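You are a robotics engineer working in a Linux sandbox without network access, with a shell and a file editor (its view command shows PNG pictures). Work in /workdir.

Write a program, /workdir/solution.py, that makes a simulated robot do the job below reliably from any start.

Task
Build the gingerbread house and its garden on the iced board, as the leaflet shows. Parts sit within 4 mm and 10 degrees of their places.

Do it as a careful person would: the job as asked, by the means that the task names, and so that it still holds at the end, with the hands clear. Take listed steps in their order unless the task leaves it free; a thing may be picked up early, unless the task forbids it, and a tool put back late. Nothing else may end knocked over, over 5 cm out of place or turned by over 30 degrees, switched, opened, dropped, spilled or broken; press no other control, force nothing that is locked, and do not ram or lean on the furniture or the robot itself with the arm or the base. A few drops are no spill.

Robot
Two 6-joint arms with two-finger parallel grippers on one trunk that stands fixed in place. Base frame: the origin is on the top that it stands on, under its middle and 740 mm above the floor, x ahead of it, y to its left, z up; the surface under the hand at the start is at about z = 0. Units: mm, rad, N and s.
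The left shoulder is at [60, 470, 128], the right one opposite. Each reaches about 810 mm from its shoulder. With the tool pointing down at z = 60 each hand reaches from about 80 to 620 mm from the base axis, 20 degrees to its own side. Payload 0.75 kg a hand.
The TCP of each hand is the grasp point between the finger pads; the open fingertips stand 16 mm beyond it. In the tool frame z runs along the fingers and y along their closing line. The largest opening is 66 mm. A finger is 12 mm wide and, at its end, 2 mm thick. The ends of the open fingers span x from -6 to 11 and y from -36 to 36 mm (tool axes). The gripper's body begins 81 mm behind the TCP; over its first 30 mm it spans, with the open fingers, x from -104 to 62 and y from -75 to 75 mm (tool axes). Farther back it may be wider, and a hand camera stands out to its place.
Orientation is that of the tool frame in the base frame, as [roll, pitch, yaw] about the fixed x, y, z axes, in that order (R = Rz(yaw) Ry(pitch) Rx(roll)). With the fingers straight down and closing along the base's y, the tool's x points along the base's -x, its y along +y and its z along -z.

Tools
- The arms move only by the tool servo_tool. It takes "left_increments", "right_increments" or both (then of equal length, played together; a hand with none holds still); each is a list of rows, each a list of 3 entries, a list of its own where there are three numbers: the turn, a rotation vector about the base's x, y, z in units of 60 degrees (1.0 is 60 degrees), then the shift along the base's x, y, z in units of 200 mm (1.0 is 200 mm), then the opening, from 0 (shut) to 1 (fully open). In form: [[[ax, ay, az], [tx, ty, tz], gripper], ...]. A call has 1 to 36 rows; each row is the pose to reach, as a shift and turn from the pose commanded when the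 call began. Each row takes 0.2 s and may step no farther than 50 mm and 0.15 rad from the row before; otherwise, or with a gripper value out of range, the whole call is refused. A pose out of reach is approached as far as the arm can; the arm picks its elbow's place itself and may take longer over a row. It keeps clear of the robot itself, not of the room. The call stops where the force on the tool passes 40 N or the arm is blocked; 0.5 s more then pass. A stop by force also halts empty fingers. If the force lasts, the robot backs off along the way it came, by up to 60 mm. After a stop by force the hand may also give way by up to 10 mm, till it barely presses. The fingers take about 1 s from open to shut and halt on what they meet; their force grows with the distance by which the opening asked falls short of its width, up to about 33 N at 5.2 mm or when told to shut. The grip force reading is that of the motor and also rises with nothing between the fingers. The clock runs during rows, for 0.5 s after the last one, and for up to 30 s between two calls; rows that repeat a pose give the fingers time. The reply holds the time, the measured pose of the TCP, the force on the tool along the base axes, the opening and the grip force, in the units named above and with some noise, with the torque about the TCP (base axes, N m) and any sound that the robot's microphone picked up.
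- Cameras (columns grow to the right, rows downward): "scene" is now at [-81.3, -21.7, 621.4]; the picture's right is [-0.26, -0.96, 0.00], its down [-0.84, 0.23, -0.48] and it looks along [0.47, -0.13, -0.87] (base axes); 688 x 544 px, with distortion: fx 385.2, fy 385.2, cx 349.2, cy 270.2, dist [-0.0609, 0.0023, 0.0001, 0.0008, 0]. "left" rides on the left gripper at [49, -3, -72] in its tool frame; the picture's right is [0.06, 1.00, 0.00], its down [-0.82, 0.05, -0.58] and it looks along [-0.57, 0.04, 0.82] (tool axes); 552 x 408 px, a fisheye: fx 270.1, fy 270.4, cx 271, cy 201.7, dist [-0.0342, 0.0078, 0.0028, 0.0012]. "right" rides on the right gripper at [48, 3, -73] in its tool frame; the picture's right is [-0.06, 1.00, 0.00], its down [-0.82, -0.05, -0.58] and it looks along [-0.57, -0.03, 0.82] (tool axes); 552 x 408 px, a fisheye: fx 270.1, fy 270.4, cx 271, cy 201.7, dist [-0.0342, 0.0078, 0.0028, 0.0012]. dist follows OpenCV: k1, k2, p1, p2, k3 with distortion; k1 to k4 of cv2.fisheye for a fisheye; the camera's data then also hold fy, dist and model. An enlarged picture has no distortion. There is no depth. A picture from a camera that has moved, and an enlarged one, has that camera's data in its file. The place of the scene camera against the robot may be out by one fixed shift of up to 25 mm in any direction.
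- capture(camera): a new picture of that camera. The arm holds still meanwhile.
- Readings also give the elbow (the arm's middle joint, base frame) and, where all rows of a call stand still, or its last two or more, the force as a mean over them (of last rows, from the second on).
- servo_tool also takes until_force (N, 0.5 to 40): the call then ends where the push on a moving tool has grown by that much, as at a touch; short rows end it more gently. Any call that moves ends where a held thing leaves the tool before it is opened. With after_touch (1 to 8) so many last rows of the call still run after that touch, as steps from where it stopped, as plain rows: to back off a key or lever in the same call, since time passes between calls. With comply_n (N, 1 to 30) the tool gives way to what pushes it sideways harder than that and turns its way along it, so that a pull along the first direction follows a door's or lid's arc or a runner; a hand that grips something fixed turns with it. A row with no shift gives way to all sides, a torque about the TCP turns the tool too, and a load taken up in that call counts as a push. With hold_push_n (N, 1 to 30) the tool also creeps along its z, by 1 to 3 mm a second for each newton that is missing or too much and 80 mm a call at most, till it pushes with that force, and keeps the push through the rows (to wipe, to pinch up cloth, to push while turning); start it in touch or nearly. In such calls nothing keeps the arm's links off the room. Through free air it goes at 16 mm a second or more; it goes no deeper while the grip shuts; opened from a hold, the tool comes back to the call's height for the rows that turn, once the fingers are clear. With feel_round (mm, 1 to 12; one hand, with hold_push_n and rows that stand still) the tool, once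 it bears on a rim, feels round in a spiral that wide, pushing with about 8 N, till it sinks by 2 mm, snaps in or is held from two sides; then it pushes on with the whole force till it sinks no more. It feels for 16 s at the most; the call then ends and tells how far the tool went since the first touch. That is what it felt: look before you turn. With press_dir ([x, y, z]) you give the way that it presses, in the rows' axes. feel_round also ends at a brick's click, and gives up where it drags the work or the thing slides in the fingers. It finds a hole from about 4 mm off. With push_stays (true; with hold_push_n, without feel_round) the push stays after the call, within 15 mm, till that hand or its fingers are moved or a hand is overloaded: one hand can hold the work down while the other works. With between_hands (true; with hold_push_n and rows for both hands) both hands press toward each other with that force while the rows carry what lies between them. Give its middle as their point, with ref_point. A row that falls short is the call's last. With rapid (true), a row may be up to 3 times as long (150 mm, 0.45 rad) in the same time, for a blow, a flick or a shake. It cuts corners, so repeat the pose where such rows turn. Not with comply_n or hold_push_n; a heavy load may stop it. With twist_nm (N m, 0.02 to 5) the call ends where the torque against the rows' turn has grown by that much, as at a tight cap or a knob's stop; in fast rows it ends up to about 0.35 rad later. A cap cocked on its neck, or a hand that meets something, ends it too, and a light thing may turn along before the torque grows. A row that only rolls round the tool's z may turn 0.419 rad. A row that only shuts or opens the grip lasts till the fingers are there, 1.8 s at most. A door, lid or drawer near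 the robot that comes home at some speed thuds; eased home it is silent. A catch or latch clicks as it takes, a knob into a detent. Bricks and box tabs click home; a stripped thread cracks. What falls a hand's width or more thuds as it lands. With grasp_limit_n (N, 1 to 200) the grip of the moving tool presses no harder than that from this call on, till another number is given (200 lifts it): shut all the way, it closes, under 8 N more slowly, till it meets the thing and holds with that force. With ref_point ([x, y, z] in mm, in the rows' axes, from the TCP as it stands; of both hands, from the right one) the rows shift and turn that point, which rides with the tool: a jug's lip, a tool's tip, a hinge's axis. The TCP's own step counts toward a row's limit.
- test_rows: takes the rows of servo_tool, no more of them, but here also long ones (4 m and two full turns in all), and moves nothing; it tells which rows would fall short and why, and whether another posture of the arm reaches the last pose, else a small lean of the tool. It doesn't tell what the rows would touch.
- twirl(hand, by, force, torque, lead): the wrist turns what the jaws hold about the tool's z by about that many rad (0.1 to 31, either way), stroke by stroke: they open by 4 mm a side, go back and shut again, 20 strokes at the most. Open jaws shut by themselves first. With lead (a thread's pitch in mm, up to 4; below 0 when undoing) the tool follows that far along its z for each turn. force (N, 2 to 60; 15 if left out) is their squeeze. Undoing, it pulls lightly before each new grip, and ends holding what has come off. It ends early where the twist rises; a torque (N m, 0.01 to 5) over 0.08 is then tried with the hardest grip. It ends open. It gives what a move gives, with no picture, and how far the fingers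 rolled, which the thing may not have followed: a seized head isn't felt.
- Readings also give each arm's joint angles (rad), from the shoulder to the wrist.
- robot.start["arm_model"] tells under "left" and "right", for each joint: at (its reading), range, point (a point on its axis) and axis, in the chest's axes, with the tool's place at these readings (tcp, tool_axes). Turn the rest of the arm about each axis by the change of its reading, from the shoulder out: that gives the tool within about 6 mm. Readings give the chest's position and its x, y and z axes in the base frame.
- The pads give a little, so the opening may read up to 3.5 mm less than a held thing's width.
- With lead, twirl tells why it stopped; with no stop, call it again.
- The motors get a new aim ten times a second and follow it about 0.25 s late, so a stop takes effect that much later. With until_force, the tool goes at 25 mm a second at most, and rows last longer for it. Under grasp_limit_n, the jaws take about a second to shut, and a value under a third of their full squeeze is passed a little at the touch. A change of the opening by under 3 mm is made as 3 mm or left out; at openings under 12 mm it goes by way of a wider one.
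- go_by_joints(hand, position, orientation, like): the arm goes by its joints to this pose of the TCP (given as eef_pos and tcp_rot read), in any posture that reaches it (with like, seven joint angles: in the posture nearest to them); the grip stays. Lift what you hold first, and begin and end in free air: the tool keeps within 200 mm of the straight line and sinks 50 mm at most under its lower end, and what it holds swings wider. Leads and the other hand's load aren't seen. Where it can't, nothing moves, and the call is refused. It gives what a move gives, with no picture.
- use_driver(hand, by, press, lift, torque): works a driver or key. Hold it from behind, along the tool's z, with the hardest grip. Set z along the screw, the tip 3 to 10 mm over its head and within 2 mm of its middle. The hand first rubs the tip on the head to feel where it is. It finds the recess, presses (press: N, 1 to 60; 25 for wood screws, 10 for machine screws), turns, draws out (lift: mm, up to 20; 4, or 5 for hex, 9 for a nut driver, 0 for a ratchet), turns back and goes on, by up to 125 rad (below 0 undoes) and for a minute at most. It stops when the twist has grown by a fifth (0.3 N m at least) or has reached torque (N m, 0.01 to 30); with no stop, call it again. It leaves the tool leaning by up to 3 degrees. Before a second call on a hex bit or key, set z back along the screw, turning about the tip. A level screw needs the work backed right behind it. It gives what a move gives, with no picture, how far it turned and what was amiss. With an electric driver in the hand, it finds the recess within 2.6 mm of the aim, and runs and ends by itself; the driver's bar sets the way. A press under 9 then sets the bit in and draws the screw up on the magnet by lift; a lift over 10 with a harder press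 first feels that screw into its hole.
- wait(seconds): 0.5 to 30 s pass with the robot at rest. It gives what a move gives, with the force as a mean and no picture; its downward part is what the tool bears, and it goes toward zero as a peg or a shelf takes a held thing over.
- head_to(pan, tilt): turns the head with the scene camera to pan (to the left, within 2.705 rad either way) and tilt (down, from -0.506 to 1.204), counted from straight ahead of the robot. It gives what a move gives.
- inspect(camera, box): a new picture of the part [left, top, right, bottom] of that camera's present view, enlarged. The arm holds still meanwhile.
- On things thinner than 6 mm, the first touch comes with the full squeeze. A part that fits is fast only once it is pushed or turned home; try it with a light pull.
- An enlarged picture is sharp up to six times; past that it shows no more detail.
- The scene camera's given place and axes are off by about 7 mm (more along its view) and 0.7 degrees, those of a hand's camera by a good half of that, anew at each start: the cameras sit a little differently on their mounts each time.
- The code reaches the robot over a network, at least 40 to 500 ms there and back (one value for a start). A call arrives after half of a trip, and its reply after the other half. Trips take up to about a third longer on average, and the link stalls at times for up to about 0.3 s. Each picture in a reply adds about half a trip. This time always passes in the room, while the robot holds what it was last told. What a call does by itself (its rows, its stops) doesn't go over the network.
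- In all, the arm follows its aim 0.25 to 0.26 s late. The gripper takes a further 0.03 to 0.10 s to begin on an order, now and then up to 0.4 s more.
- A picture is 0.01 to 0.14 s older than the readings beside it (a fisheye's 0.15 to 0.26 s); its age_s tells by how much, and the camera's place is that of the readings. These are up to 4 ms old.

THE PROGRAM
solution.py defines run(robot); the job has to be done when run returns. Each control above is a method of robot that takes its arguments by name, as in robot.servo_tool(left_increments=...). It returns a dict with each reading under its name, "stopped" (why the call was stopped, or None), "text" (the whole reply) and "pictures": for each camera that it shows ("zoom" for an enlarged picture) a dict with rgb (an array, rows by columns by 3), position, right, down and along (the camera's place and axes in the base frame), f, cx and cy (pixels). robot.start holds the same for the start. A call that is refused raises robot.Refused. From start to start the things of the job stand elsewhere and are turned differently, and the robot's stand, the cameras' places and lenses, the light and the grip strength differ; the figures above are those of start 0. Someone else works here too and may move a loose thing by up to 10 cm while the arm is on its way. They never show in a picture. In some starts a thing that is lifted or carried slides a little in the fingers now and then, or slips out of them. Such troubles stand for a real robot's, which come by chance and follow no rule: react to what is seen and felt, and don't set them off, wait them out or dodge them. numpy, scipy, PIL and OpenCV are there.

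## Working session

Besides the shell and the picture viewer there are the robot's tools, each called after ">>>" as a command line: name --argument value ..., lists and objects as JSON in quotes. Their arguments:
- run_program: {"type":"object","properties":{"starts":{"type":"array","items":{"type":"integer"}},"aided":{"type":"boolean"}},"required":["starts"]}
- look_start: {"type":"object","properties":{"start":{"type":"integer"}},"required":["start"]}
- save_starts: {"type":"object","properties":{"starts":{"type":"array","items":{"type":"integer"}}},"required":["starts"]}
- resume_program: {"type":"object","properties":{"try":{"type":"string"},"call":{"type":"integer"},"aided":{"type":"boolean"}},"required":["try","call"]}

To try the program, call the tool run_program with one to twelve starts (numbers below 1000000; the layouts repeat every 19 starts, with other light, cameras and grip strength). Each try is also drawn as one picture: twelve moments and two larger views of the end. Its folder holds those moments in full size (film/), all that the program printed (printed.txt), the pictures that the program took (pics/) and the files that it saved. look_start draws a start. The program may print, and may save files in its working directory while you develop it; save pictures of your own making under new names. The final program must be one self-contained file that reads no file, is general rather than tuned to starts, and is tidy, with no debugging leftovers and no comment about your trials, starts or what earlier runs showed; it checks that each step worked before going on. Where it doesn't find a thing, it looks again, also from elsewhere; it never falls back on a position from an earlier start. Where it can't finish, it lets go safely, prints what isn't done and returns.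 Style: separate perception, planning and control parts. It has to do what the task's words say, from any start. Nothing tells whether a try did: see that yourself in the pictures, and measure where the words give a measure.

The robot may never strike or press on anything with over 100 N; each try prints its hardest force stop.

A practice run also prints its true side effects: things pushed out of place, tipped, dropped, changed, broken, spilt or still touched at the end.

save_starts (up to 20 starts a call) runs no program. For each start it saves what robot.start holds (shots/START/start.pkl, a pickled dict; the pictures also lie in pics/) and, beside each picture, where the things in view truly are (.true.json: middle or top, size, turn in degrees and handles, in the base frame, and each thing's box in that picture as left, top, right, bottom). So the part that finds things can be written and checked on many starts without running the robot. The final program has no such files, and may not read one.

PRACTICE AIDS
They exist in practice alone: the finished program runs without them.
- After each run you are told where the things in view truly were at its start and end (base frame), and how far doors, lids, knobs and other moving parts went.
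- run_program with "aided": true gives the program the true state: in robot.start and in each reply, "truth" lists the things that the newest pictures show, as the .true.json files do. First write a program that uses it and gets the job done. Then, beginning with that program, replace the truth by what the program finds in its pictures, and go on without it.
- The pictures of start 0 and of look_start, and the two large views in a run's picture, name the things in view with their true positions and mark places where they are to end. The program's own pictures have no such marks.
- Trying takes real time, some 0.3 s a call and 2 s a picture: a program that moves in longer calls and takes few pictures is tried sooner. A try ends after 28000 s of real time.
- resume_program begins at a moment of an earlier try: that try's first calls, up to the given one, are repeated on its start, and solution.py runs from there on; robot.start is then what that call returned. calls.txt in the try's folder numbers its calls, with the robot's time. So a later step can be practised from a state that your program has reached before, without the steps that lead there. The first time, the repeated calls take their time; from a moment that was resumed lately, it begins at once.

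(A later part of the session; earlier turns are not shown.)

>>> run_program --starts '[75,76,77,78,79,80,81,82,83,84,85,86]' --aided true

```text
start 75: the program ran to its end; ended at 1173 s after 650 calls; force stops 0; side effects: none; picture: runs/026_start75/film.png
truly, at the start (base frame, mm): iced cake board middle [364.0, -38.0, 11.0], turned -90.0 degrees; window gable middle [468.0, 225.0, 62.0], turned -87.0 degrees; door gable middle [426.0, 223.0, 62.0], turned -87.0 degrees; gingerbread wall middle [342.0, 219.0, 40.0], turned -87.0 degrees; gingerbread wall middle [384.0, 221.0, 40.0], turned -87.0 degrees; gingerbread roof middle [94.0, 118.0, 10.0], turned 172.0 degrees; gingerbread roof middle [262.0, 359.0, 10.0], turned -116.0 degrees; gingerbread chimney middle [556.0, 262.0, 20.0], turned -13.0 degrees; gingerbread tree middle [439.0, -243.0, 50.0], turned -91.0 degrees; gingerbread tree middle [481.0, -243.0, 50.0], turned -91.0 degrees; gingerbread man middle [397.0, -242.0, 44.0], turned -91.0 degrees; sugar snowman middle [129.0, -270.0, 24.0], turned 116.0 degrees; gingerbread fence middle [313.0, -240.0, 29.0], turned -91.0 degrees; gingerbread fence middle [355.0, -241.0, 29.0], turned -91.0 degrees; red gumdrop middle [200.0, -42.0, 9.0], turned 23.0 degrees; red gumdrop middle [208.0, -181.0, 9.0], turned -113.0 degrees
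truly, at the end (base frame, mm): iced cake board middle [364.0, -38.0, 11.0], turned -90.0 degrees; window gable middle [457.0, -39.0, 66.0], turned 90.0 degrees; door gable middle [370.0, -38.0, 66.0], turned 90.0 degrees; gingerbread wall middle [414.0, 5.0, 44.0], turned 180.0 degrees; gingerbread wall middle [413.0, -82.0, 44.0], turned 180.0 degrees; gingerbread roof middle [413.0, -78.0, 98.0], turned -90.0 degrees; gingerbread roof middle [415.0, 1.0, 98.0], turned -90.0 degrees; gingerbread chimney middle [415.0, -39.0, 135.0], turned -90.0 degrees; gingerbread tree middle [415.0, 63.0, 54.0], turned -90.0 degrees; gingerbread tree middle [414.0, -140.0, 54.0], turned -91.0 degrees; gingerbread man middle [323.0, 51.0, 48.0], turned 90.0 degrees; sugar snowman middle [323.0, -126.0, 38.0], turned 18.0 degrees; gingerbread fence middle [271.0, 50.0, 33.0], turned 90.0 degrees; gingerbread fence middle [271.0, -125.0, 33.0], turned -90.0 degrees; red gumdrop middle [338.0, -64.0, 23.0], turned -150.0 degrees; red gumdrop middle [337.0, -12.0, 23.0], turned 147.0 degrees
The house and its garden are built.
real 2089 s, robot calls 1823 s, cpu 179 s

start 76: the program ran to its end; ended at 1200 s after 716 calls; force stops 0; side effects: none; picture: runs/026_start76/film.png
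truly, at the start (base frame, mm): iced cake board middle [342.0, -131.0, 11.0], turned 87.0 degrees; window gable middle [491.0, 106.0, 62.0], turned -94.0 degrees; door gable middle [450.0, 109.0, 62.0], turned -94.0 degrees; gingerbread wall middle [366.0, 116.0, 40.0], turned -94.0 degrees; gingerbread wall middle [408.0, 112.0, 40.0], turned -94.0 degrees; gingerbread roof middle [262.0, 96.0, 10.0], turned -104.0 degrees; gingerbread roof middle [193.0, 260.0, 10.0], turned -89.0 degrees; gingerbread chimney middle [97.0, 31.0, 20.0], turned 159.0 degrees; gingerbread tree middle [432.0, -331.0, 50.0], turned -95.0 degrees; gingerbread tree middle [474.0, -335.0, 50.0], turned -95.0 degrees; gingerbread man middle [391.0, -328.0, 44.0], turned -95.0 degrees; sugar snowman middle [138.0, -251.0, 24.0], turned -139.0 degrees; gingerbread fence middle [307.0, -321.0, 29.0], turned -95.0 degrees; gingerbread fence middle [349.0, -325.0, 29.0], turned -95.0 degrees; red gumdrop middle [212.0, -531.0, 9.0], turned -11.0 degrees; red gumdrop middle [179.0, -83.0, 9.0], turned -99.0 degrees
truly, at the end (base frame, mm): iced cake board middle [342.0, -131.0, 11.0], turned 88.0 degrees; window gable middle [248.0, -127.0, 66.0], turned -93.0 degrees; door gable middle [335.0, -131.0, 66.0], turned -93.0 degrees; gingerbread wall middle [291.0, -171.0, 44.0], turned -2.0 degrees; gingerbread wall middle [294.0, -86.0, 44.0], turned -2.0 degrees; gingerbread roof middle [289.0, -169.0, 98.0], turned 87.0 degrees; gingerbread roof middle [293.0, -90.0, 98.0], turned -93.0 degrees; gingerbread chimney middle [292.0, -129.0, 135.0], turned -93.0 degrees; gingerbread tree middle [287.0, -230.0, 54.0], turned -93.0 degrees; gingerbread tree middle [297.0, -29.0, 54.0], turned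 87.0 degrees; gingerbread man middle [380.0, -220.0, 48.0], turned 87.0 degrees; sugar snowman middle [386.0, -46.0, 38.0], turned -57.0 degrees; gingerbread fence middle [439.0, -48.0, 33.0], turned 87.0 degrees; gingerbread fence middle [432.0, -222.0, 33.0], turned -92.0 degrees; red gumdrop middle [366.0, -158.0, 23.0], turned -51.0 degrees; yellow gumdrop middle [400.0, -159.0, 23.0], turned -68.0 degrees
window gable: the window gable didn't go home
The house and its garden are built.
real 2165 s, robot calls 1844 s, cpu 222 s

start 77: the program ran to its end; ended at 1046 s after 655 calls; force stops 0; side effects: none; picture: runs/026_start77/film.png
truly, at the start (base frame, mm): iced cake board middle [398.0, -47.0, 11.0], turned -90.0 degrees; window gable middle [483.0, 204.0, 62.0], turned -78.0 degrees; door gable middle [442.0, 195.0, 62.0], turned -78.0 degrees; gingerbread wall middle [360.0, 177.0, 40.0], turned -78.0 degrees; gingerbread wall middle [401.0, 186.0, 40.0], turned -78.0 degrees; gingerbread roof middle [191.0, -132.0, 10.0], turned 154.0 degrees; gingerbread roof middle [181.0, 314.0, 10.0], turned -61.0 degrees; gingerbread chimney middle [121.0, 200.0, 20.0], turned -14.0 degrees; gingerbread tree middle [433.0, -241.0, 50.0], turned -88.0 degrees; gingerbread tree middle [475.0, -240.0, 50.0], turned -88.0 degrees; gingerbread man middle [391.0, -243.0, 44.0], turned -88.0 degrees; sugar snowman middle [266.0, -324.0, 24.0], turned -36.0 degrees; gingerbread fence middle [307.0, -245.0, 29.0], turned -88.0 degrees; gingerbread fence middle [349.0, -244.0, 29.0], turned -88.0 degrees; red gumdrop middle [138.0, -349.0, 9.0], turned -56.0 degrees; red gumdrop middle [214.0, 50.0, 9.0], turned 180.0 degrees
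truly, at the end (base frame, mm): iced cake board middle [401.0, -45.0, 11.0], turned -91.0 degrees; window gable middle [493.0, -46.0, 66.0], turned -91.0 degrees; door gable middle [407.0, -45.0, 66.0], turned -91.0 degrees; gingerbread wall middle [450.0, -3.0, 44.0], turned 179.0 degrees; gingerbread wall middle [449.0, -90.0, 44.0], turned -1.0 degrees; gingerbread roof middle [449.0, -85.0, 98.0], turned -91.0 degrees; gingerbread roof middle [450.0, -6.0, 98.0], turned -91.0 degrees; gingerbread chimney middle [450.0, -45.0, 135.0], turned 89.0 degrees; gingerbread tree middle [449.0, -147.0, 54.0], turned -91.0 degrees; gingerbread tree middle [451.0, 55.0, 54.0], turned -90.0 degrees; gingerbread man middle [359.0, 44.0, 48.0], turned 90.0 degrees; sugar snowman middle [356.0, -132.0, 38.0], turned -125.0 degrees; gingerbread fence middle [308.0, 45.0, 33.0], turned 89.0 degrees; gingerbread fence middle [305.0, -132.0, 33.0], turned -90.0 degrees; red gumdrop middle [375.0, -71.0, 23.0], turned 94.0 degrees; red gumdrop middle [374.0, -19.0, 23.0], turned 29.0 degrees
window gable: the window gable has slid in the fingers
The house and its garden are built.
real 1935 s, robot calls 1664 s, cpu 179 s

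start 78: the program ran to its end; ended at 1183 s after 752 calls; force stops 0; side effects: none; picture: runs/026_start78/film.png
truly, at the start (base frame, mm): iced cake board middle [194.0, -145.0, 11.0], turned -93.0 degrees; window gable middle [463.0, 84.0, 62.0], turned -84.0 degrees; door gable middle [422.0, 79.0, 62.0], turned -84.0 degrees; gingerbread wall middle [338.0, 70.0, 40.0], turned -84.0 degrees; gingerbread wall middle [380.0, 75.0, 40.0], turned -84.0 degrees; gingerbread roof middle [413.0, 237.0, 10.0], turned -5.0 degrees; gingerbread roof middle [78.0, 129.0, 10.0], turned -86.0 degrees; gingerbread chimney middle [293.0, 258.0, 20.0], turned -70.0 degrees; gingerbread tree middle [459.0, -352.0, 50.0], turned -96.0 degrees; gingerbread tree middle [501.0, -356.0, 50.0], turned -96.0 degrees; gingerbread man middle [418.0, -347.0, 44.0], turned -96.0 degrees; sugar snowman middle [436.0, -206.0, 24.0], turned 97.0 degrees; gingerbread fence middle [334.0, -338.0, 29.0], turned -96.0 degrees; gingerbread fence middle [376.0, -343.0, 29.0], turned -96.0 degrees; red gumdrop middle [182.0, -319.0, 9.0], turned -10.0 degrees; red gumdrop middle [422.0, -58.0, 9.0], turned -92.0 degrees
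truly, at the end (base frame, mm): iced cake board middle [217.0, -147.0, 11.0], turned -93.0 degrees; window gable middle [309.0, -152.0, 66.0], turned -93.0 degrees; door gable middle [223.0, -147.0, 66.0], turned -93.0 degrees; gingerbread wall middle [269.0, -106.0, 44.0], turned 177.0 degrees; gingerbread wall middle [264.0, -192.0, 44.0], turned 177.0 degrees; gingerbread roof middle [267.0, -110.0, 98.0], turned -93.0 degrees; gingerbread roof middle [264.0, -189.0, 98.0], turned 87.0 degrees; gingerbread chimney middle [266.0, -150.0, 135.0], turned 87.0 degrees; gingerbread tree middle [272.0, -49.0, 54.0], turned 87.0 degrees; gingerbread tree middle [262.0, -251.0, 54.0], turned -93.0 degrees; gingerbread man middle [180.0, -56.0, 48.0], turned -93.0 degrees; sugar snowman middle [171.0, -233.0, 38.0], turned -3.0 degrees; gingerbread fence middle [119.0, -230.0, 33.0], turned -93.0 degrees; gingerbread fence middle [128.0, -54.0, 33.0], turned -93.0 degrees; red gumdrop middle [188.0, -173.0, 23.0], turned -140.0 degrees; red gumdrop middle [192.0, -120.0, 23.0], turned 162.0 degrees
The house and its garden are built.
real 2099 s, robot calls 1833 s, cpu 182 s

start 79: the program ran to its end; ended at 1287 s after 691 calls; force stops 0; side effects: none; picture: runs/026_start79/film.png
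truly, at the start (base frame, mm): iced cake board middle [391.0, -44.0, 11.0], turned -89.0 degrees; window gable middle [491.0, 224.0, 62.0], turned -97.0 degrees; door gable middle [449.0, 230.0, 62.0], turned -97.0 degrees; gingerbread wall middle [366.0, 240.0, 40.0], turned -97.0 degrees; gingerbread wall middle [407.0, 235.0, 40.0], turned -97.0 degrees; gingerbread roof middle [376.0, 380.0, 10.0], turned 107.0 degrees; gingerbread roof middle [199.0, 347.0, 10.0], turned 160.0 degrees; gingerbread chimney middle [591.0, 287.0, 20.0], turned -115.0 degrees; gingerbread tree middle [462.0, -269.0, 50.0], turned -89.0 degrees; gingerbread tree middle [504.0, -268.0, 50.0], turned -89.0 degrees; gingerbread man middle [420.0, -270.0, 44.0], turned -89.0 degrees; sugar snowman middle [219.0, -222.0, 24.0], turned -90.0 degrees; gingerbread fence middle [336.0, -271.0, 29.0], turned -89.0 degrees; gingerbread fence middle [378.0, -270.0, 29.0], turned -89.0 degrees; red gumdrop middle [153.0, -86.0, 9.0], turned 67.0 degrees; red gumdrop middle [200.0, -392.0, 9.0], turned 78.0 degrees
truly, at the end (base frame, mm): iced cake board middle [391.0, -44.0, 11.0], turned -89.0 degrees; window gable middle [484.0, -43.0, 66.0], turned -90.0 degrees; door gable middle [397.0, -44.0, 66.0], turned 91.0 degrees; gingerbread wall middle [440.0, -1.0, 44.0], turned -179.0 degrees; gingerbread wall middle [441.0, -87.0, 44.0], turned 1.0 degrees; gingerbread roof middle [440.0, -4.0, 98.0], turned 90.0 degrees; gingerbread roof middle [443.0, -83.0, 98.0], turned 90.0 degrees; gingerbread chimney middle [442.0, -44.0, 135.0], turned 90.0 degrees; gingerbread tree middle [441.0, -145.0, 54.0], turned -89.0 degrees; gingerbread tree middle [440.0, 57.0, 54.0], turned -89.0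 degrees; gingerbread man middle [348.0, 43.0, 48.0], turned 91.0 degrees; sugar snowman middle [350.0, -133.0, 38.0], turned 165.0 degrees; gingerbread fence middle [297.0, 44.0, 33.0], turned 91.0 degrees; gingerbread fence middle [298.0, -133.0, 33.0], turned -89.0 degrees; red gumdrop middle [364.0, -19.0, 23.0], turned -29.0 degrees; red gumdrop middle [366.0, -71.0, 23.0], turned -153.0 degrees
right wall: the wall has slid in the fingers
The house and its garden are built.
real 2198 s, robot calls 1910 s, cpu 194 s

start 80: the program ran to its end; ended at 1146 s after 673 calls; force stops 0; side effects: none; picture: runs/026_start80/film.png
truly, at the start (base frame, mm): iced cake board middle [358.0, -37.0, 11.0], turned -89.0 degrees; window gable middle [490.0, 249.0, 62.0], turned -76.0 degrees; door gable middle [449.0, 239.0, 62.0], turned -76.0 degrees; gingerbread wall middle [367.0, 219.0, 40.0], turned -76.0 degrees; gingerbread wall middle [408.0, 229.0, 40.0], turned -76.0 degrees; gingerbread roof middle [128.0, 112.0, 10.0], turned -178.0 degrees; gingerbread roof middle [136.0, 300.0, 10.0], turned 150.0 degrees; gingerbread chimney middle [295.0, 199.0, 20.0], turned 0.0 degrees; gingerbread tree middle [460.0, -235.0, 50.0], turned -90.0 degrees; gingerbread tree middle [502.0, -235.0, 50.0], turned -90.0 degrees; gingerbread man middle [418.0, -235.0, 44.0], turned -90.0 degrees; sugar snowman middle [152.0, -325.0, 24.0], turned 146.0 degrees; gingerbread fence middle [334.0, -235.0, 29.0], turned -90.0 degrees; gingerbread fence middle [376.0, -235.0, 29.0], turned -90.0 degrees; red gumdrop middle [389.0, -391.0, 9.0], turned -17.0 degrees; red gumdrop middle [426.0, -330.0, 9.0], turned 17.0 degrees
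truly, at the end (base frame, mm): iced cake board middle [358.0, -37.0, 11.0], turned -89.0 degrees; window gable middle [450.0, -36.0, 66.0], turned -89.0 degrees; door gable middle [365.0, -37.0, 66.0], turned 91.0 degrees; gingerbread wall middle [407.0, 6.0, 44.0], turned -179.0 degrees; gingerbread wall middle [408.0, -81.0, 44.0], turned 1.0 degrees; gingerbread roof middle [410.0, -76.0, 98.0], turned -89.0 degrees; gingerbread roof middle [407.0, 3.0, 98.0], turned 91.0 degrees; gingerbread chimney middle [409.0, -36.0, 135.0], turned 91.0 degrees; gingerbread tree middle [409.0, -137.0, 54.0], turned -90.0 degrees; gingerbread tree middle [406.0, 66.0, 54.0], turned -89.0 degrees; gingerbread man middle [315.0, 50.0, 48.0], turned 91.0 degrees; sugar snowman middle [318.0, -126.0, 38.0], turned -125.0 degrees; gingerbread fence middle [262.0, 51.0, 33.0], turned -89.0 degrees; gingerbread fence middle [265.0, -126.0, 33.0], turned -89.0 degrees; red gumdrop middle [330.0, -11.0, 23.0], turned 130.0 degrees; red gumdrop middle [332.0, -63.0, 23.0], turned -131.0 degrees
right fence: the fence has slid in the fingers
right fence: the fence didn't go home
The house and its garden are built.
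real 2082 s, robot calls 1787 s, cpu 205 s

start 81: the program ran to its end; ended at 1313 s after 696 calls; force stops 0; side effects: none; picture: runs/026_start81/film.png
truly, at the start (base frame, mm): iced cake board middle [391.0, -83.0, 11.0], turned -87.0 degrees; window gable middle [488.0, 159.0, 62.0], turned -82.0 degrees; door gable middle [446.0, 153.0, 62.0], turned -82.0 degrees; gingerbread wall middle [363.0, 141.0, 40.0], turned -82.0 degrees; gingerbread wall middle [404.0, 147.0, 40.0], turned -82.0 degrees; gingerbread roof middle [150.0, 84.0, 10.0], turned -174.0 degrees; gingerbread roof middle [380.0, 318.0, 10.0], turned 14.0 degrees; gingerbread chimney middle [275.0, 141.0, 20.0], turned 140.0 degrees; gingerbread tree middle [432.0, -287.0, 50.0], turned -92.0 degrees; gingerbread tree middle [474.0, -288.0, 50.0], turned -92.0 degrees; gingerbread man middle [390.0, -285.0, 44.0], turned -92.0 degrees; sugar snowman middle [308.0, -381.0, 24.0], turned -6.0 degrees; gingerbread fence middle [306.0, -282.0, 29.0], turned -92.0 degrees; gingerbread fence middle [348.0, -283.0, 29.0], turned -92.0 degrees; red gumdrop middle [199.0, -24.0, 9.0], turned 21.0 degrees; red gumdrop middle [226.0, -74.0, 9.0], turned -62.0 degrees
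truly, at the end (base frame, mm): iced cake board middle [391.0, -83.0, 11.0], turned -87.0 degrees; window gable middle [484.0, -78.0, 66.0], turned -87.0 degrees; door gable middle [397.0, -83.0, 66.0], turned -87.0 degrees; gingerbread wall middle [439.0, -38.0, 44.0], turned 3.0 degrees; gingerbread wall middle [442.0, -124.0, 44.0], turned -177.0 degrees; gingerbread roof middle [444.0, -120.0, 98.0], turned -87.0 degrees; gingerbread roof middle [438.0, -41.0, 98.0], turned 93.0 degrees; gingerbread chimney middle [443.0, -80.0, 135.0], turned -87.0 degrees; gingerbread tree middle [446.0, -181.0, 54.0], turned -87.0 degrees; gingerbread tree middle [436.0, 20.0, 54.0], turned -87.0 degrees; gingerbread man middle [345.0, 2.0, 48.0], turned 93.0 degrees; sugar snowman middle [354.0, -172.0, 38.0], turned 16.0 degrees; gingerbread fence middle [293.0, -1.0, 33.0], turned 93.0 degrees; gingerbread fence middle [303.0, -176.0, 33.0], turned -87.0 degrees; red gumdrop middle [365.0, -111.0, 23.0], turned -100.0 degrees; red gumdrop middle [364.0, -59.0, 23.0], turned 157.0 degrees
right wall: the wall has slid in the fingers
right roof: a move was stopped: stopped in row 4 (right hand): the held thing left the tool; the commanded pose is now the measured one
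snowman: the snowman isn't where it was
The house and its garden are built.
real 2210 s, robot calls 1953 s, cpu 191 s

start 82: the program ran to its end; ended at 1088 s after 650 calls; force stops 0; side effects: none; picture: runs/026_start82/film.png
truly, at the start (base frame, mm): iced cake board middle [376.0, -37.0, 11.0], turned -86.0 degrees; window gable middle [452.0, 223.0, 62.0], turned -101.0 degrees; door gable middle [411.0, 231.0, 62.0], turned -101.0 degrees; gingerbread wall middle [328.0, 246.0, 40.0], turned -101.0 degrees; gingerbread wall middle [370.0, 238.0, 40.0], turned -101.0 degrees; gingerbread roof middle [125.0, 68.0, 10.0], turned 96.0 degrees; gingerbread roof middle [222.0, 318.0, 10.0], turned -15.0 degrees; gingerbread chimney middle [478.0, 357.0, 20.0], turned 60.0 degrees; gingerbread tree middle [460.0, -235.0, 50.0], turned -90.0 degrees; gingerbread tree middle [502.0, -235.0, 50.0], turned -90.0 degrees; gingerbread man middle [418.0, -235.0, 44.0], turned -90.0 degrees; sugar snowman middle [154.0, -144.0, 24.0], turned -167.0 degrees; gingerbread fence middle [334.0, -235.0, 29.0], turned -90.0 degrees; gingerbread fence middle [376.0, -235.0, 29.0], turned -90.0 degrees; red gumdrop middle [134.0, -316.0, 9.0], turned -133.0 degrees; red gumdrop middle [213.0, -107.0, 9.0], turned -100.0 degrees
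truly, at the end (base frame, mm): iced cake board middle [377.0, -37.0, 11.0], turned -86.0 degrees; window gable middle [469.0, -29.0, 66.0], turned 94.0 degrees; door gable middle [382.0, -35.0, 66.0], turned 94.0 degrees; gingerbread wall middle [424.0, 10.0, 44.0], turned -176.0 degrees; gingerbread wall middle [431.0, -77.0, 44.0], turned -176.0 degrees; gingerbread roof middle [428.0, -72.0, 98.0], turned -86.0 degrees; gingerbread roof middle [424.0, 8.0, 98.0], turned -86.0 degrees; gingerbread chimney middle [428.0, -32.0, 135.0], turned -86.0 degrees; gingerbread tree middle [419.0, 68.0, 54.0], turned -86.0 degrees; gingerbread tree middle [434.0, -133.0, 54.0], turned -86.0 degrees; gingerbread man middle [328.0, 47.0, 48.0], turned 94.0 degrees; sugar snowman middle [341.0, -127.0, 38.0], turned 49.0 degrees; gingerbread fence middle [276.0, 45.0, 33.0], turned 94.0 degrees; gingerbread fence middle [289.0, -131.0, 33.0], turned -86.0 degrees; red gumdrop middle [352.0, -64.0, 23.0], turned 43.0 degrees; red gumdrop middle [348.0, -13.0, 23.0], turned 136.0 degrees
The house and its garden are built.
real 1971 s, robot calls 1704 s, cpu 171 s

start 83: the program ran to its end; ended at 608 s after 370 calls; force stops 0; side effects: none; picture: runs/026_start83/film.png
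truly, at the start (base frame, mm): iced cake board middle [369.0, 20.0, 11.0], turned -93.0 degrees; window gable middle [414.0, 292.0, 62.0], turned -73.0 degrees; door gable middle [373.0, 281.0, 62.0], turned -73.0 degrees; gingerbread wall middle [293.0, 257.0, 40.0], turned -73.0 degrees; gingerbread wall middle [333.0, 269.0, 40.0], turned -73.0 degrees; gingerbread roof middle [130.0, 97.0, 10.0], turned -4.0 degrees; gingerbread roof middle [76.0, 247.0, 10.0], turned -31.0 degrees; gingerbread chimney middle [266.0, 457.0, 20.0], turned 19.0 degrees; gingerbread tree middle [406.0, -216.0, 50.0], turned -95.0 degrees; gingerbread tree middle [448.0, -220.0, 50.0], turned -95.0 degrees; gingerbread man middle [364.0, -213.0, 44.0], turned -95.0 degrees; sugar snowman middle [114.0, -42.0, 24.0], turned -115.0 degrees; gingerbread fence middle [281.0, -206.0, 29.0], turned -95.0 degrees; gingerbread fence middle [323.0, -209.0, 29.0], turned -95.0 degrees; red gumdrop middle [217.0, -131.0, 9.0], turned 85.0 degrees; red gumdrop middle [331.0, -337.0, 9.0], turned -45.0 degrees
truly, at the end (base frame, mm): iced cake board middle [369.0, 20.0, 11.0], turned -93.0 degrees; window gable middle [462.0, 16.0, 66.0], turned -93.0 degrees; door gable middle [376.0, 21.0, 66.0], turned -93.0 degrees; gingerbread wall middle [421.0, 60.0, 44.0], turned 177.0 degrees; gingerbread wall middle [416.0, -27.0, 44.0], turned -3.0 degrees; gingerbread roof middle [422.0, 58.0, 98.0], turned -93.0 degrees; gingerbread roof middle [349.0, -98.0, 24.0], turned -7.0 degrees; gingerbread chimney middle [266.0, 457.0, 20.0], turned 19.0 degrees; gingerbread tree middle [413.0, -219.0, 50.0], turned -96.0 degrees; gingerbread tree middle [448.0, -222.0, 50.0], turned -95.0 degrees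; gingerbread man middle [370.0, -215.0, 44.0], turned -96.0 degrees; sugar snowman middle [114.0, -42.0, 24.0], turned -115.0 degrees; gingerbread fence middle [281.0, -207.0, 29.0], turned -96.0 degrees; gingerbread fence middle [319.0, -261.0, 26.0], turned -92.0 degrees; red gumdrop middle [217.0, -131.0, 9.0], turned 85.0 degrees; red gumdrop middle [331.0, -337.0, 9.0], turned -45.0 degrees
window gable: the window gable has slid in the fingers
right roof: the roof didn't stay
right roof: the roof didn't go home
right roof: a move was stopped: stopped in row 16 (right hand): the held thing left the tool; the commanded pose is now the measured one
right roof: the roof can't be brought there
right roof: the roof can't be brought there
right roof: the roof can't be brought there
right roof: the roof can't be brought there
right roof: the roof can't be brought there
right roof: the roof can't be brought there
right roof: the roof can't be brought there
Not done: right roof, chimney, left tree, right tree, snowman, man, left red gumdrop, right red gumdrop, left yellow gumdrop, right yellow gumdrop, left green gumdrop, right green gumdrop, left fence, right fence
real 1223 s, robot calls 1008 s, cpu 146 s

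start 84: the program ran to its end; ended at 1208 s after 640 calls; force stops 0; side effects: none; picture: runs/026_start84/film.png
truly, at the start (base frame, mm): iced cake board middle [368.0, -37.0, 11.0], turned -92.0 degrees; window gable middle [484.0, 223.0, 62.0], turned -82.0 degrees; door gable middle [442.0, 217.0, 62.0], turned -82.0 degrees; gingerbread wall middle [359.0, 206.0, 40.0], turned -82.0 degrees; gingerbread wall middle [401.0, 212.0, 40.0], turned -82.0 degrees; gingerbread roof middle [241.0, 166.0, 10.0], turned -79.0 degrees; gingerbread roof middle [199.0, 359.0, 10.0], turned 155.0 degrees; gingerbread chimney middle [391.0, 369.0, 20.0], turned 159.0 degrees; gingerbread tree middle [395.0, -242.0, 50.0], turned -90.0 degrees; gingerbread tree middle [437.0, -242.0, 50.0], turned -90.0 degrees; gingerbread man middle [353.0, -242.0, 44.0], turned -90.0 degrees; sugar snowman middle [399.0, -379.0, 24.0], turned 116.0 degrees; gingerbread fence middle [269.0, -242.0, 29.0], turned -90.0 degrees; gingerbread fence middle [311.0, -242.0, 29.0], turned -90.0 degrees; red gumdrop middle [207.0, 59.0, 9.0], turned -149.0 degrees; red gumdrop middle [178.0, -113.0, 9.0], turned 76.0 degrees
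truly, at the end (base frame, mm): iced cake board middle [368.0, -36.0, 11.0], turned -92.0 degrees; window gable middle [462.0, -40.0, 66.0], turned -92.0 degrees; door gable middle [375.0, -35.0, 66.0], turned -92.0 degrees; gingerbread wall middle [420.0, 5.0, 44.0], turned -2.0 degrees; gingerbread wall middle [416.0, -82.0, 44.0], turned -2.0 degrees; gingerbread roof middle [416.0, -77.0, 98.0], turned 87.0 degrees; gingerbread roof middle [418.0, 2.0, 98.0], turned 87.0 degrees; gingerbread chimney middle [419.0, -38.0, 135.0], turned -93.0 degrees; gingerbread tree middle [415.0, -140.0, 54.0], turned -92.0 degrees; gingerbread tree middle [423.0, 63.0, 54.0], turned -92.0 degrees; gingerbread man middle [329.0, 53.0, 48.0], turned 88.0 degrees; sugar snowman middle [323.0, -122.0, 38.0], turned -114.0 degrees; gingerbread fence middle [278.0, 55.0, 33.0], turned -92.0 degrees; gingerbread fence middle [272.0, -120.0, 33.0], turned -92.0 degrees; red gumdrop middle [341.0, -62.0, 23.0], turned 122.0 degrees; red gumdrop middle [343.0, -10.0, 23.0], turned -32.0 degrees
The house and its garden are built.
real 2038 s, robot calls 1781 s, cpu 170 s

start 85: the program ran to its end; ended at 1728 s after 824 calls; force stops 0; side effects: none; picture: runs/026_start85/film.png
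truly, at the start (base frame, mm): iced cake board middle [209.0, -47.0, 11.0], turned -91.0 degrees; window gable middle [493.0, 217.0, 62.0], turned -97.0 degrees; door gable middle [451.0, 222.0, 62.0], turned -97.0 degrees; gingerbread wall middle [368.0, 232.0, 40.0], turned -97.0 degrees; gingerbread wall middle [409.0, 227.0, 40.0], turned -97.0 degrees; gingerbread roof middle [240.0, 159.0, 10.0], turned -101.0 degrees; gingerbread roof middle [255.0, 323.0, 10.0], turned -114.0 degrees; gingerbread chimney middle [449.0, 370.0, 20.0], turned -7.0 degrees; gingerbread tree middle [460.0, -235.0, 50.0], turned -90.0 degrees; gingerbread tree middle [502.0, -235.0, 50.0], turned -90.0 degrees; gingerbread man middle [418.0, -235.0, 44.0], turned -90.0 degrees; sugar snowman middle [432.0, -24.0, 24.0], turned 88.0 degrees; gingerbread fence middle [334.0, -235.0, 29.0], turned -90.0 degrees; gingerbread fence middle [376.0, -235.0, 29.0], turned -90.0 degrees; red gumdrop middle [354.0, 26.0, 9.0], turned -7.0 degrees; red gumdrop middle [287.0, -302.0, 9.0], turned -14.0 degrees
truly, at the end (base frame, mm): iced cake board middle [227.0, -44.0, 11.0], turned -91.0 degrees; window gable middle [320.0, -46.0, 66.0], turned 89.0 degrees; door gable middle [234.0, -43.0, 66.0], turned 89.0 degrees; gingerbread wall middle [277.0, -1.0, 44.0], turned -1.0 degrees; gingerbread wall middle [276.0, -88.0, 44.0], turned 180.0 degrees; gingerbread roof middle [276.0, -84.0, 98.0], turned 89.0 degrees; gingerbread roof middle [278.0, -5.0, 98.0], turned -91.0 degrees; gingerbread chimney middle [279.0, -45.0, 135.0], turned -91.0 degrees; gingerbread tree middle [280.0, 57.0, 54.0], turned -90.0 degrees; gingerbread tree middle [276.0, -146.0, 54.0], turned -91.0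 degrees; gingerbread man middle [186.0, 44.0, 48.0], turned -91.0 degrees; sugar snowman middle [184.0, -132.0, 38.0], turned -1.0 degrees; gingerbread fence middle [132.0, -131.0, 33.0], turned -91.0 degrees; gingerbread fence middle [135.0, 46.0, 33.0], turned -91.0 degrees; red gumdrop middle [202.0, -69.0, 23.0], turned 43.0 degrees; red gumdrop middle [201.0, -18.0, 23.0], turned -157.0 degrees
left wall: the wall didn't go home
left wall: the wall has slid in the fingers
right green gumdrop: a move was stopped: stopped in row 36 (right hand): the held thing left the tool; the commanded pose is now the measured one
The house and its garden are built.
real 2732 s, robot calls 2421 s, cpu 235 s

start 86: the program ran to its end; ended at 1145 s after 696 calls; force stops 0; side effects: none; picture: runs/026_start86/film.png
truly, at the start (base frame, mm): iced cake board middle [405.0, -33.0, 11.0], turned -89.0 degrees; window gable middle [444.0, 201.0, 62.0], turned -88.0 degrees; door gable middle [402.0, 200.0, 62.0], turned -88.0 degrees; gingerbread wall middle [318.0, 198.0, 40.0], turned -88.0 degrees; gingerbread wall middle [360.0, 199.0, 40.0], turned -88.0 degrees; gingerbread roof middle [175.0, -23.0, 10.0], turned -157.0 degrees; gingerbread roof middle [115.0, 238.0, 10.0], turned -139.0 degrees; gingerbread chimney middle [240.0, 185.0, 20.0], turned -139.0 degrees; gingerbread tree middle [429.0, -246.0, 50.0], turned -89.0 degrees; gingerbread tree middle [471.0, -245.0, 50.0], turned -89.0 degrees; gingerbread man middle [387.0, -246.0, 44.0], turned -89.0 degrees; sugar snowman middle [205.0, -391.0, 24.0], turned 111.0 degrees; gingerbread fence middle [303.0, -248.0, 29.0], turned -89.0 degrees; gingerbread fence middle [345.0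, -247.0, 29.0], turned -89.0 degrees; red gumdrop middle [354.0, -377.0, 9.0], turned 85.0 degrees; red gumdrop middle [259.0, -195.0, 9.0], turned -81.0 degrees
truly, at the end (base frame, mm): iced cake board middle [405.0, -33.0, 11.0], turned -89.0 degrees; window gable middle [499.0, -32.0, 66.0], turned -90.0 degrees; door gable middle [412.0, -33.0, 66.0], turned -90.0 degrees; gingerbread wall middle [457.0, 11.0, 44.0], turned 1.0 degrees; gingerbread wall middle [457.0, -75.0, 44.0], turned 180.0 degrees; gingerbread roof middle [453.0, -72.0, 98.0], turned -89.0 degrees; gingerbread roof middle [453.0, 7.0, 98.0], turned -89.0 degrees; gingerbread chimney middle [452.0, -33.0, 135.0], turned -89.0 degrees; gingerbread tree middle [456.0, -134.0, 54.0], turned 90.0 degrees; gingerbread tree middle [454.0, 68.0, 54.0], turned -89.0 degrees; gingerbread man middle [363.0, 55.0, 48.0], turned 90.0 degrees; sugar snowman middle [364.0, -121.0, 38.0], turned -133.0 degrees; gingerbread fence middle [311.0, 54.0, 33.0], turned 90.0 degrees; gingerbread fence middle [314.0, -122.0, 33.0], turned -89.0 degrees; red gumdrop middle [380.0, -6.0, 23.0], turned -141.0 degrees; red gumdrop middle [380.0, -59.0, 23.0], turned 14.0 degrees
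right wall: the wall has slid in the fingers
left roof: a move was stopped: stopped in row 4 (left hand): the held thing left the tool; the commanded pose is now the measured one
right roof: the roof isn't where it was
The house and its garden are built.
real 2058 s, robot calls 1754 s, cpu 209 s
```

```bash
cd /workdir; ls; ls runs 2>/dev/null | tail -5; wc -l src/*.py
```

```text
build.sh
dev
lg.sh
mont.py
pics
runs
shots
show.py
solution.py
src
src_bak1
src_bak2
src_bak3
src_bak4
start0
v
026_start82
026_start83
026_start84
026_start85
026_start86
   134 src/00_head.py
   224 src/10_shapes.py
   139 src/20_kinematics.py
   331 src/30_vision.py
   363 src/35_search.py
   387 src/40_planning.py
    38 src/55_eye.py
   193 src/60_control.py
   529 src/70_job.py
  2338 total
```

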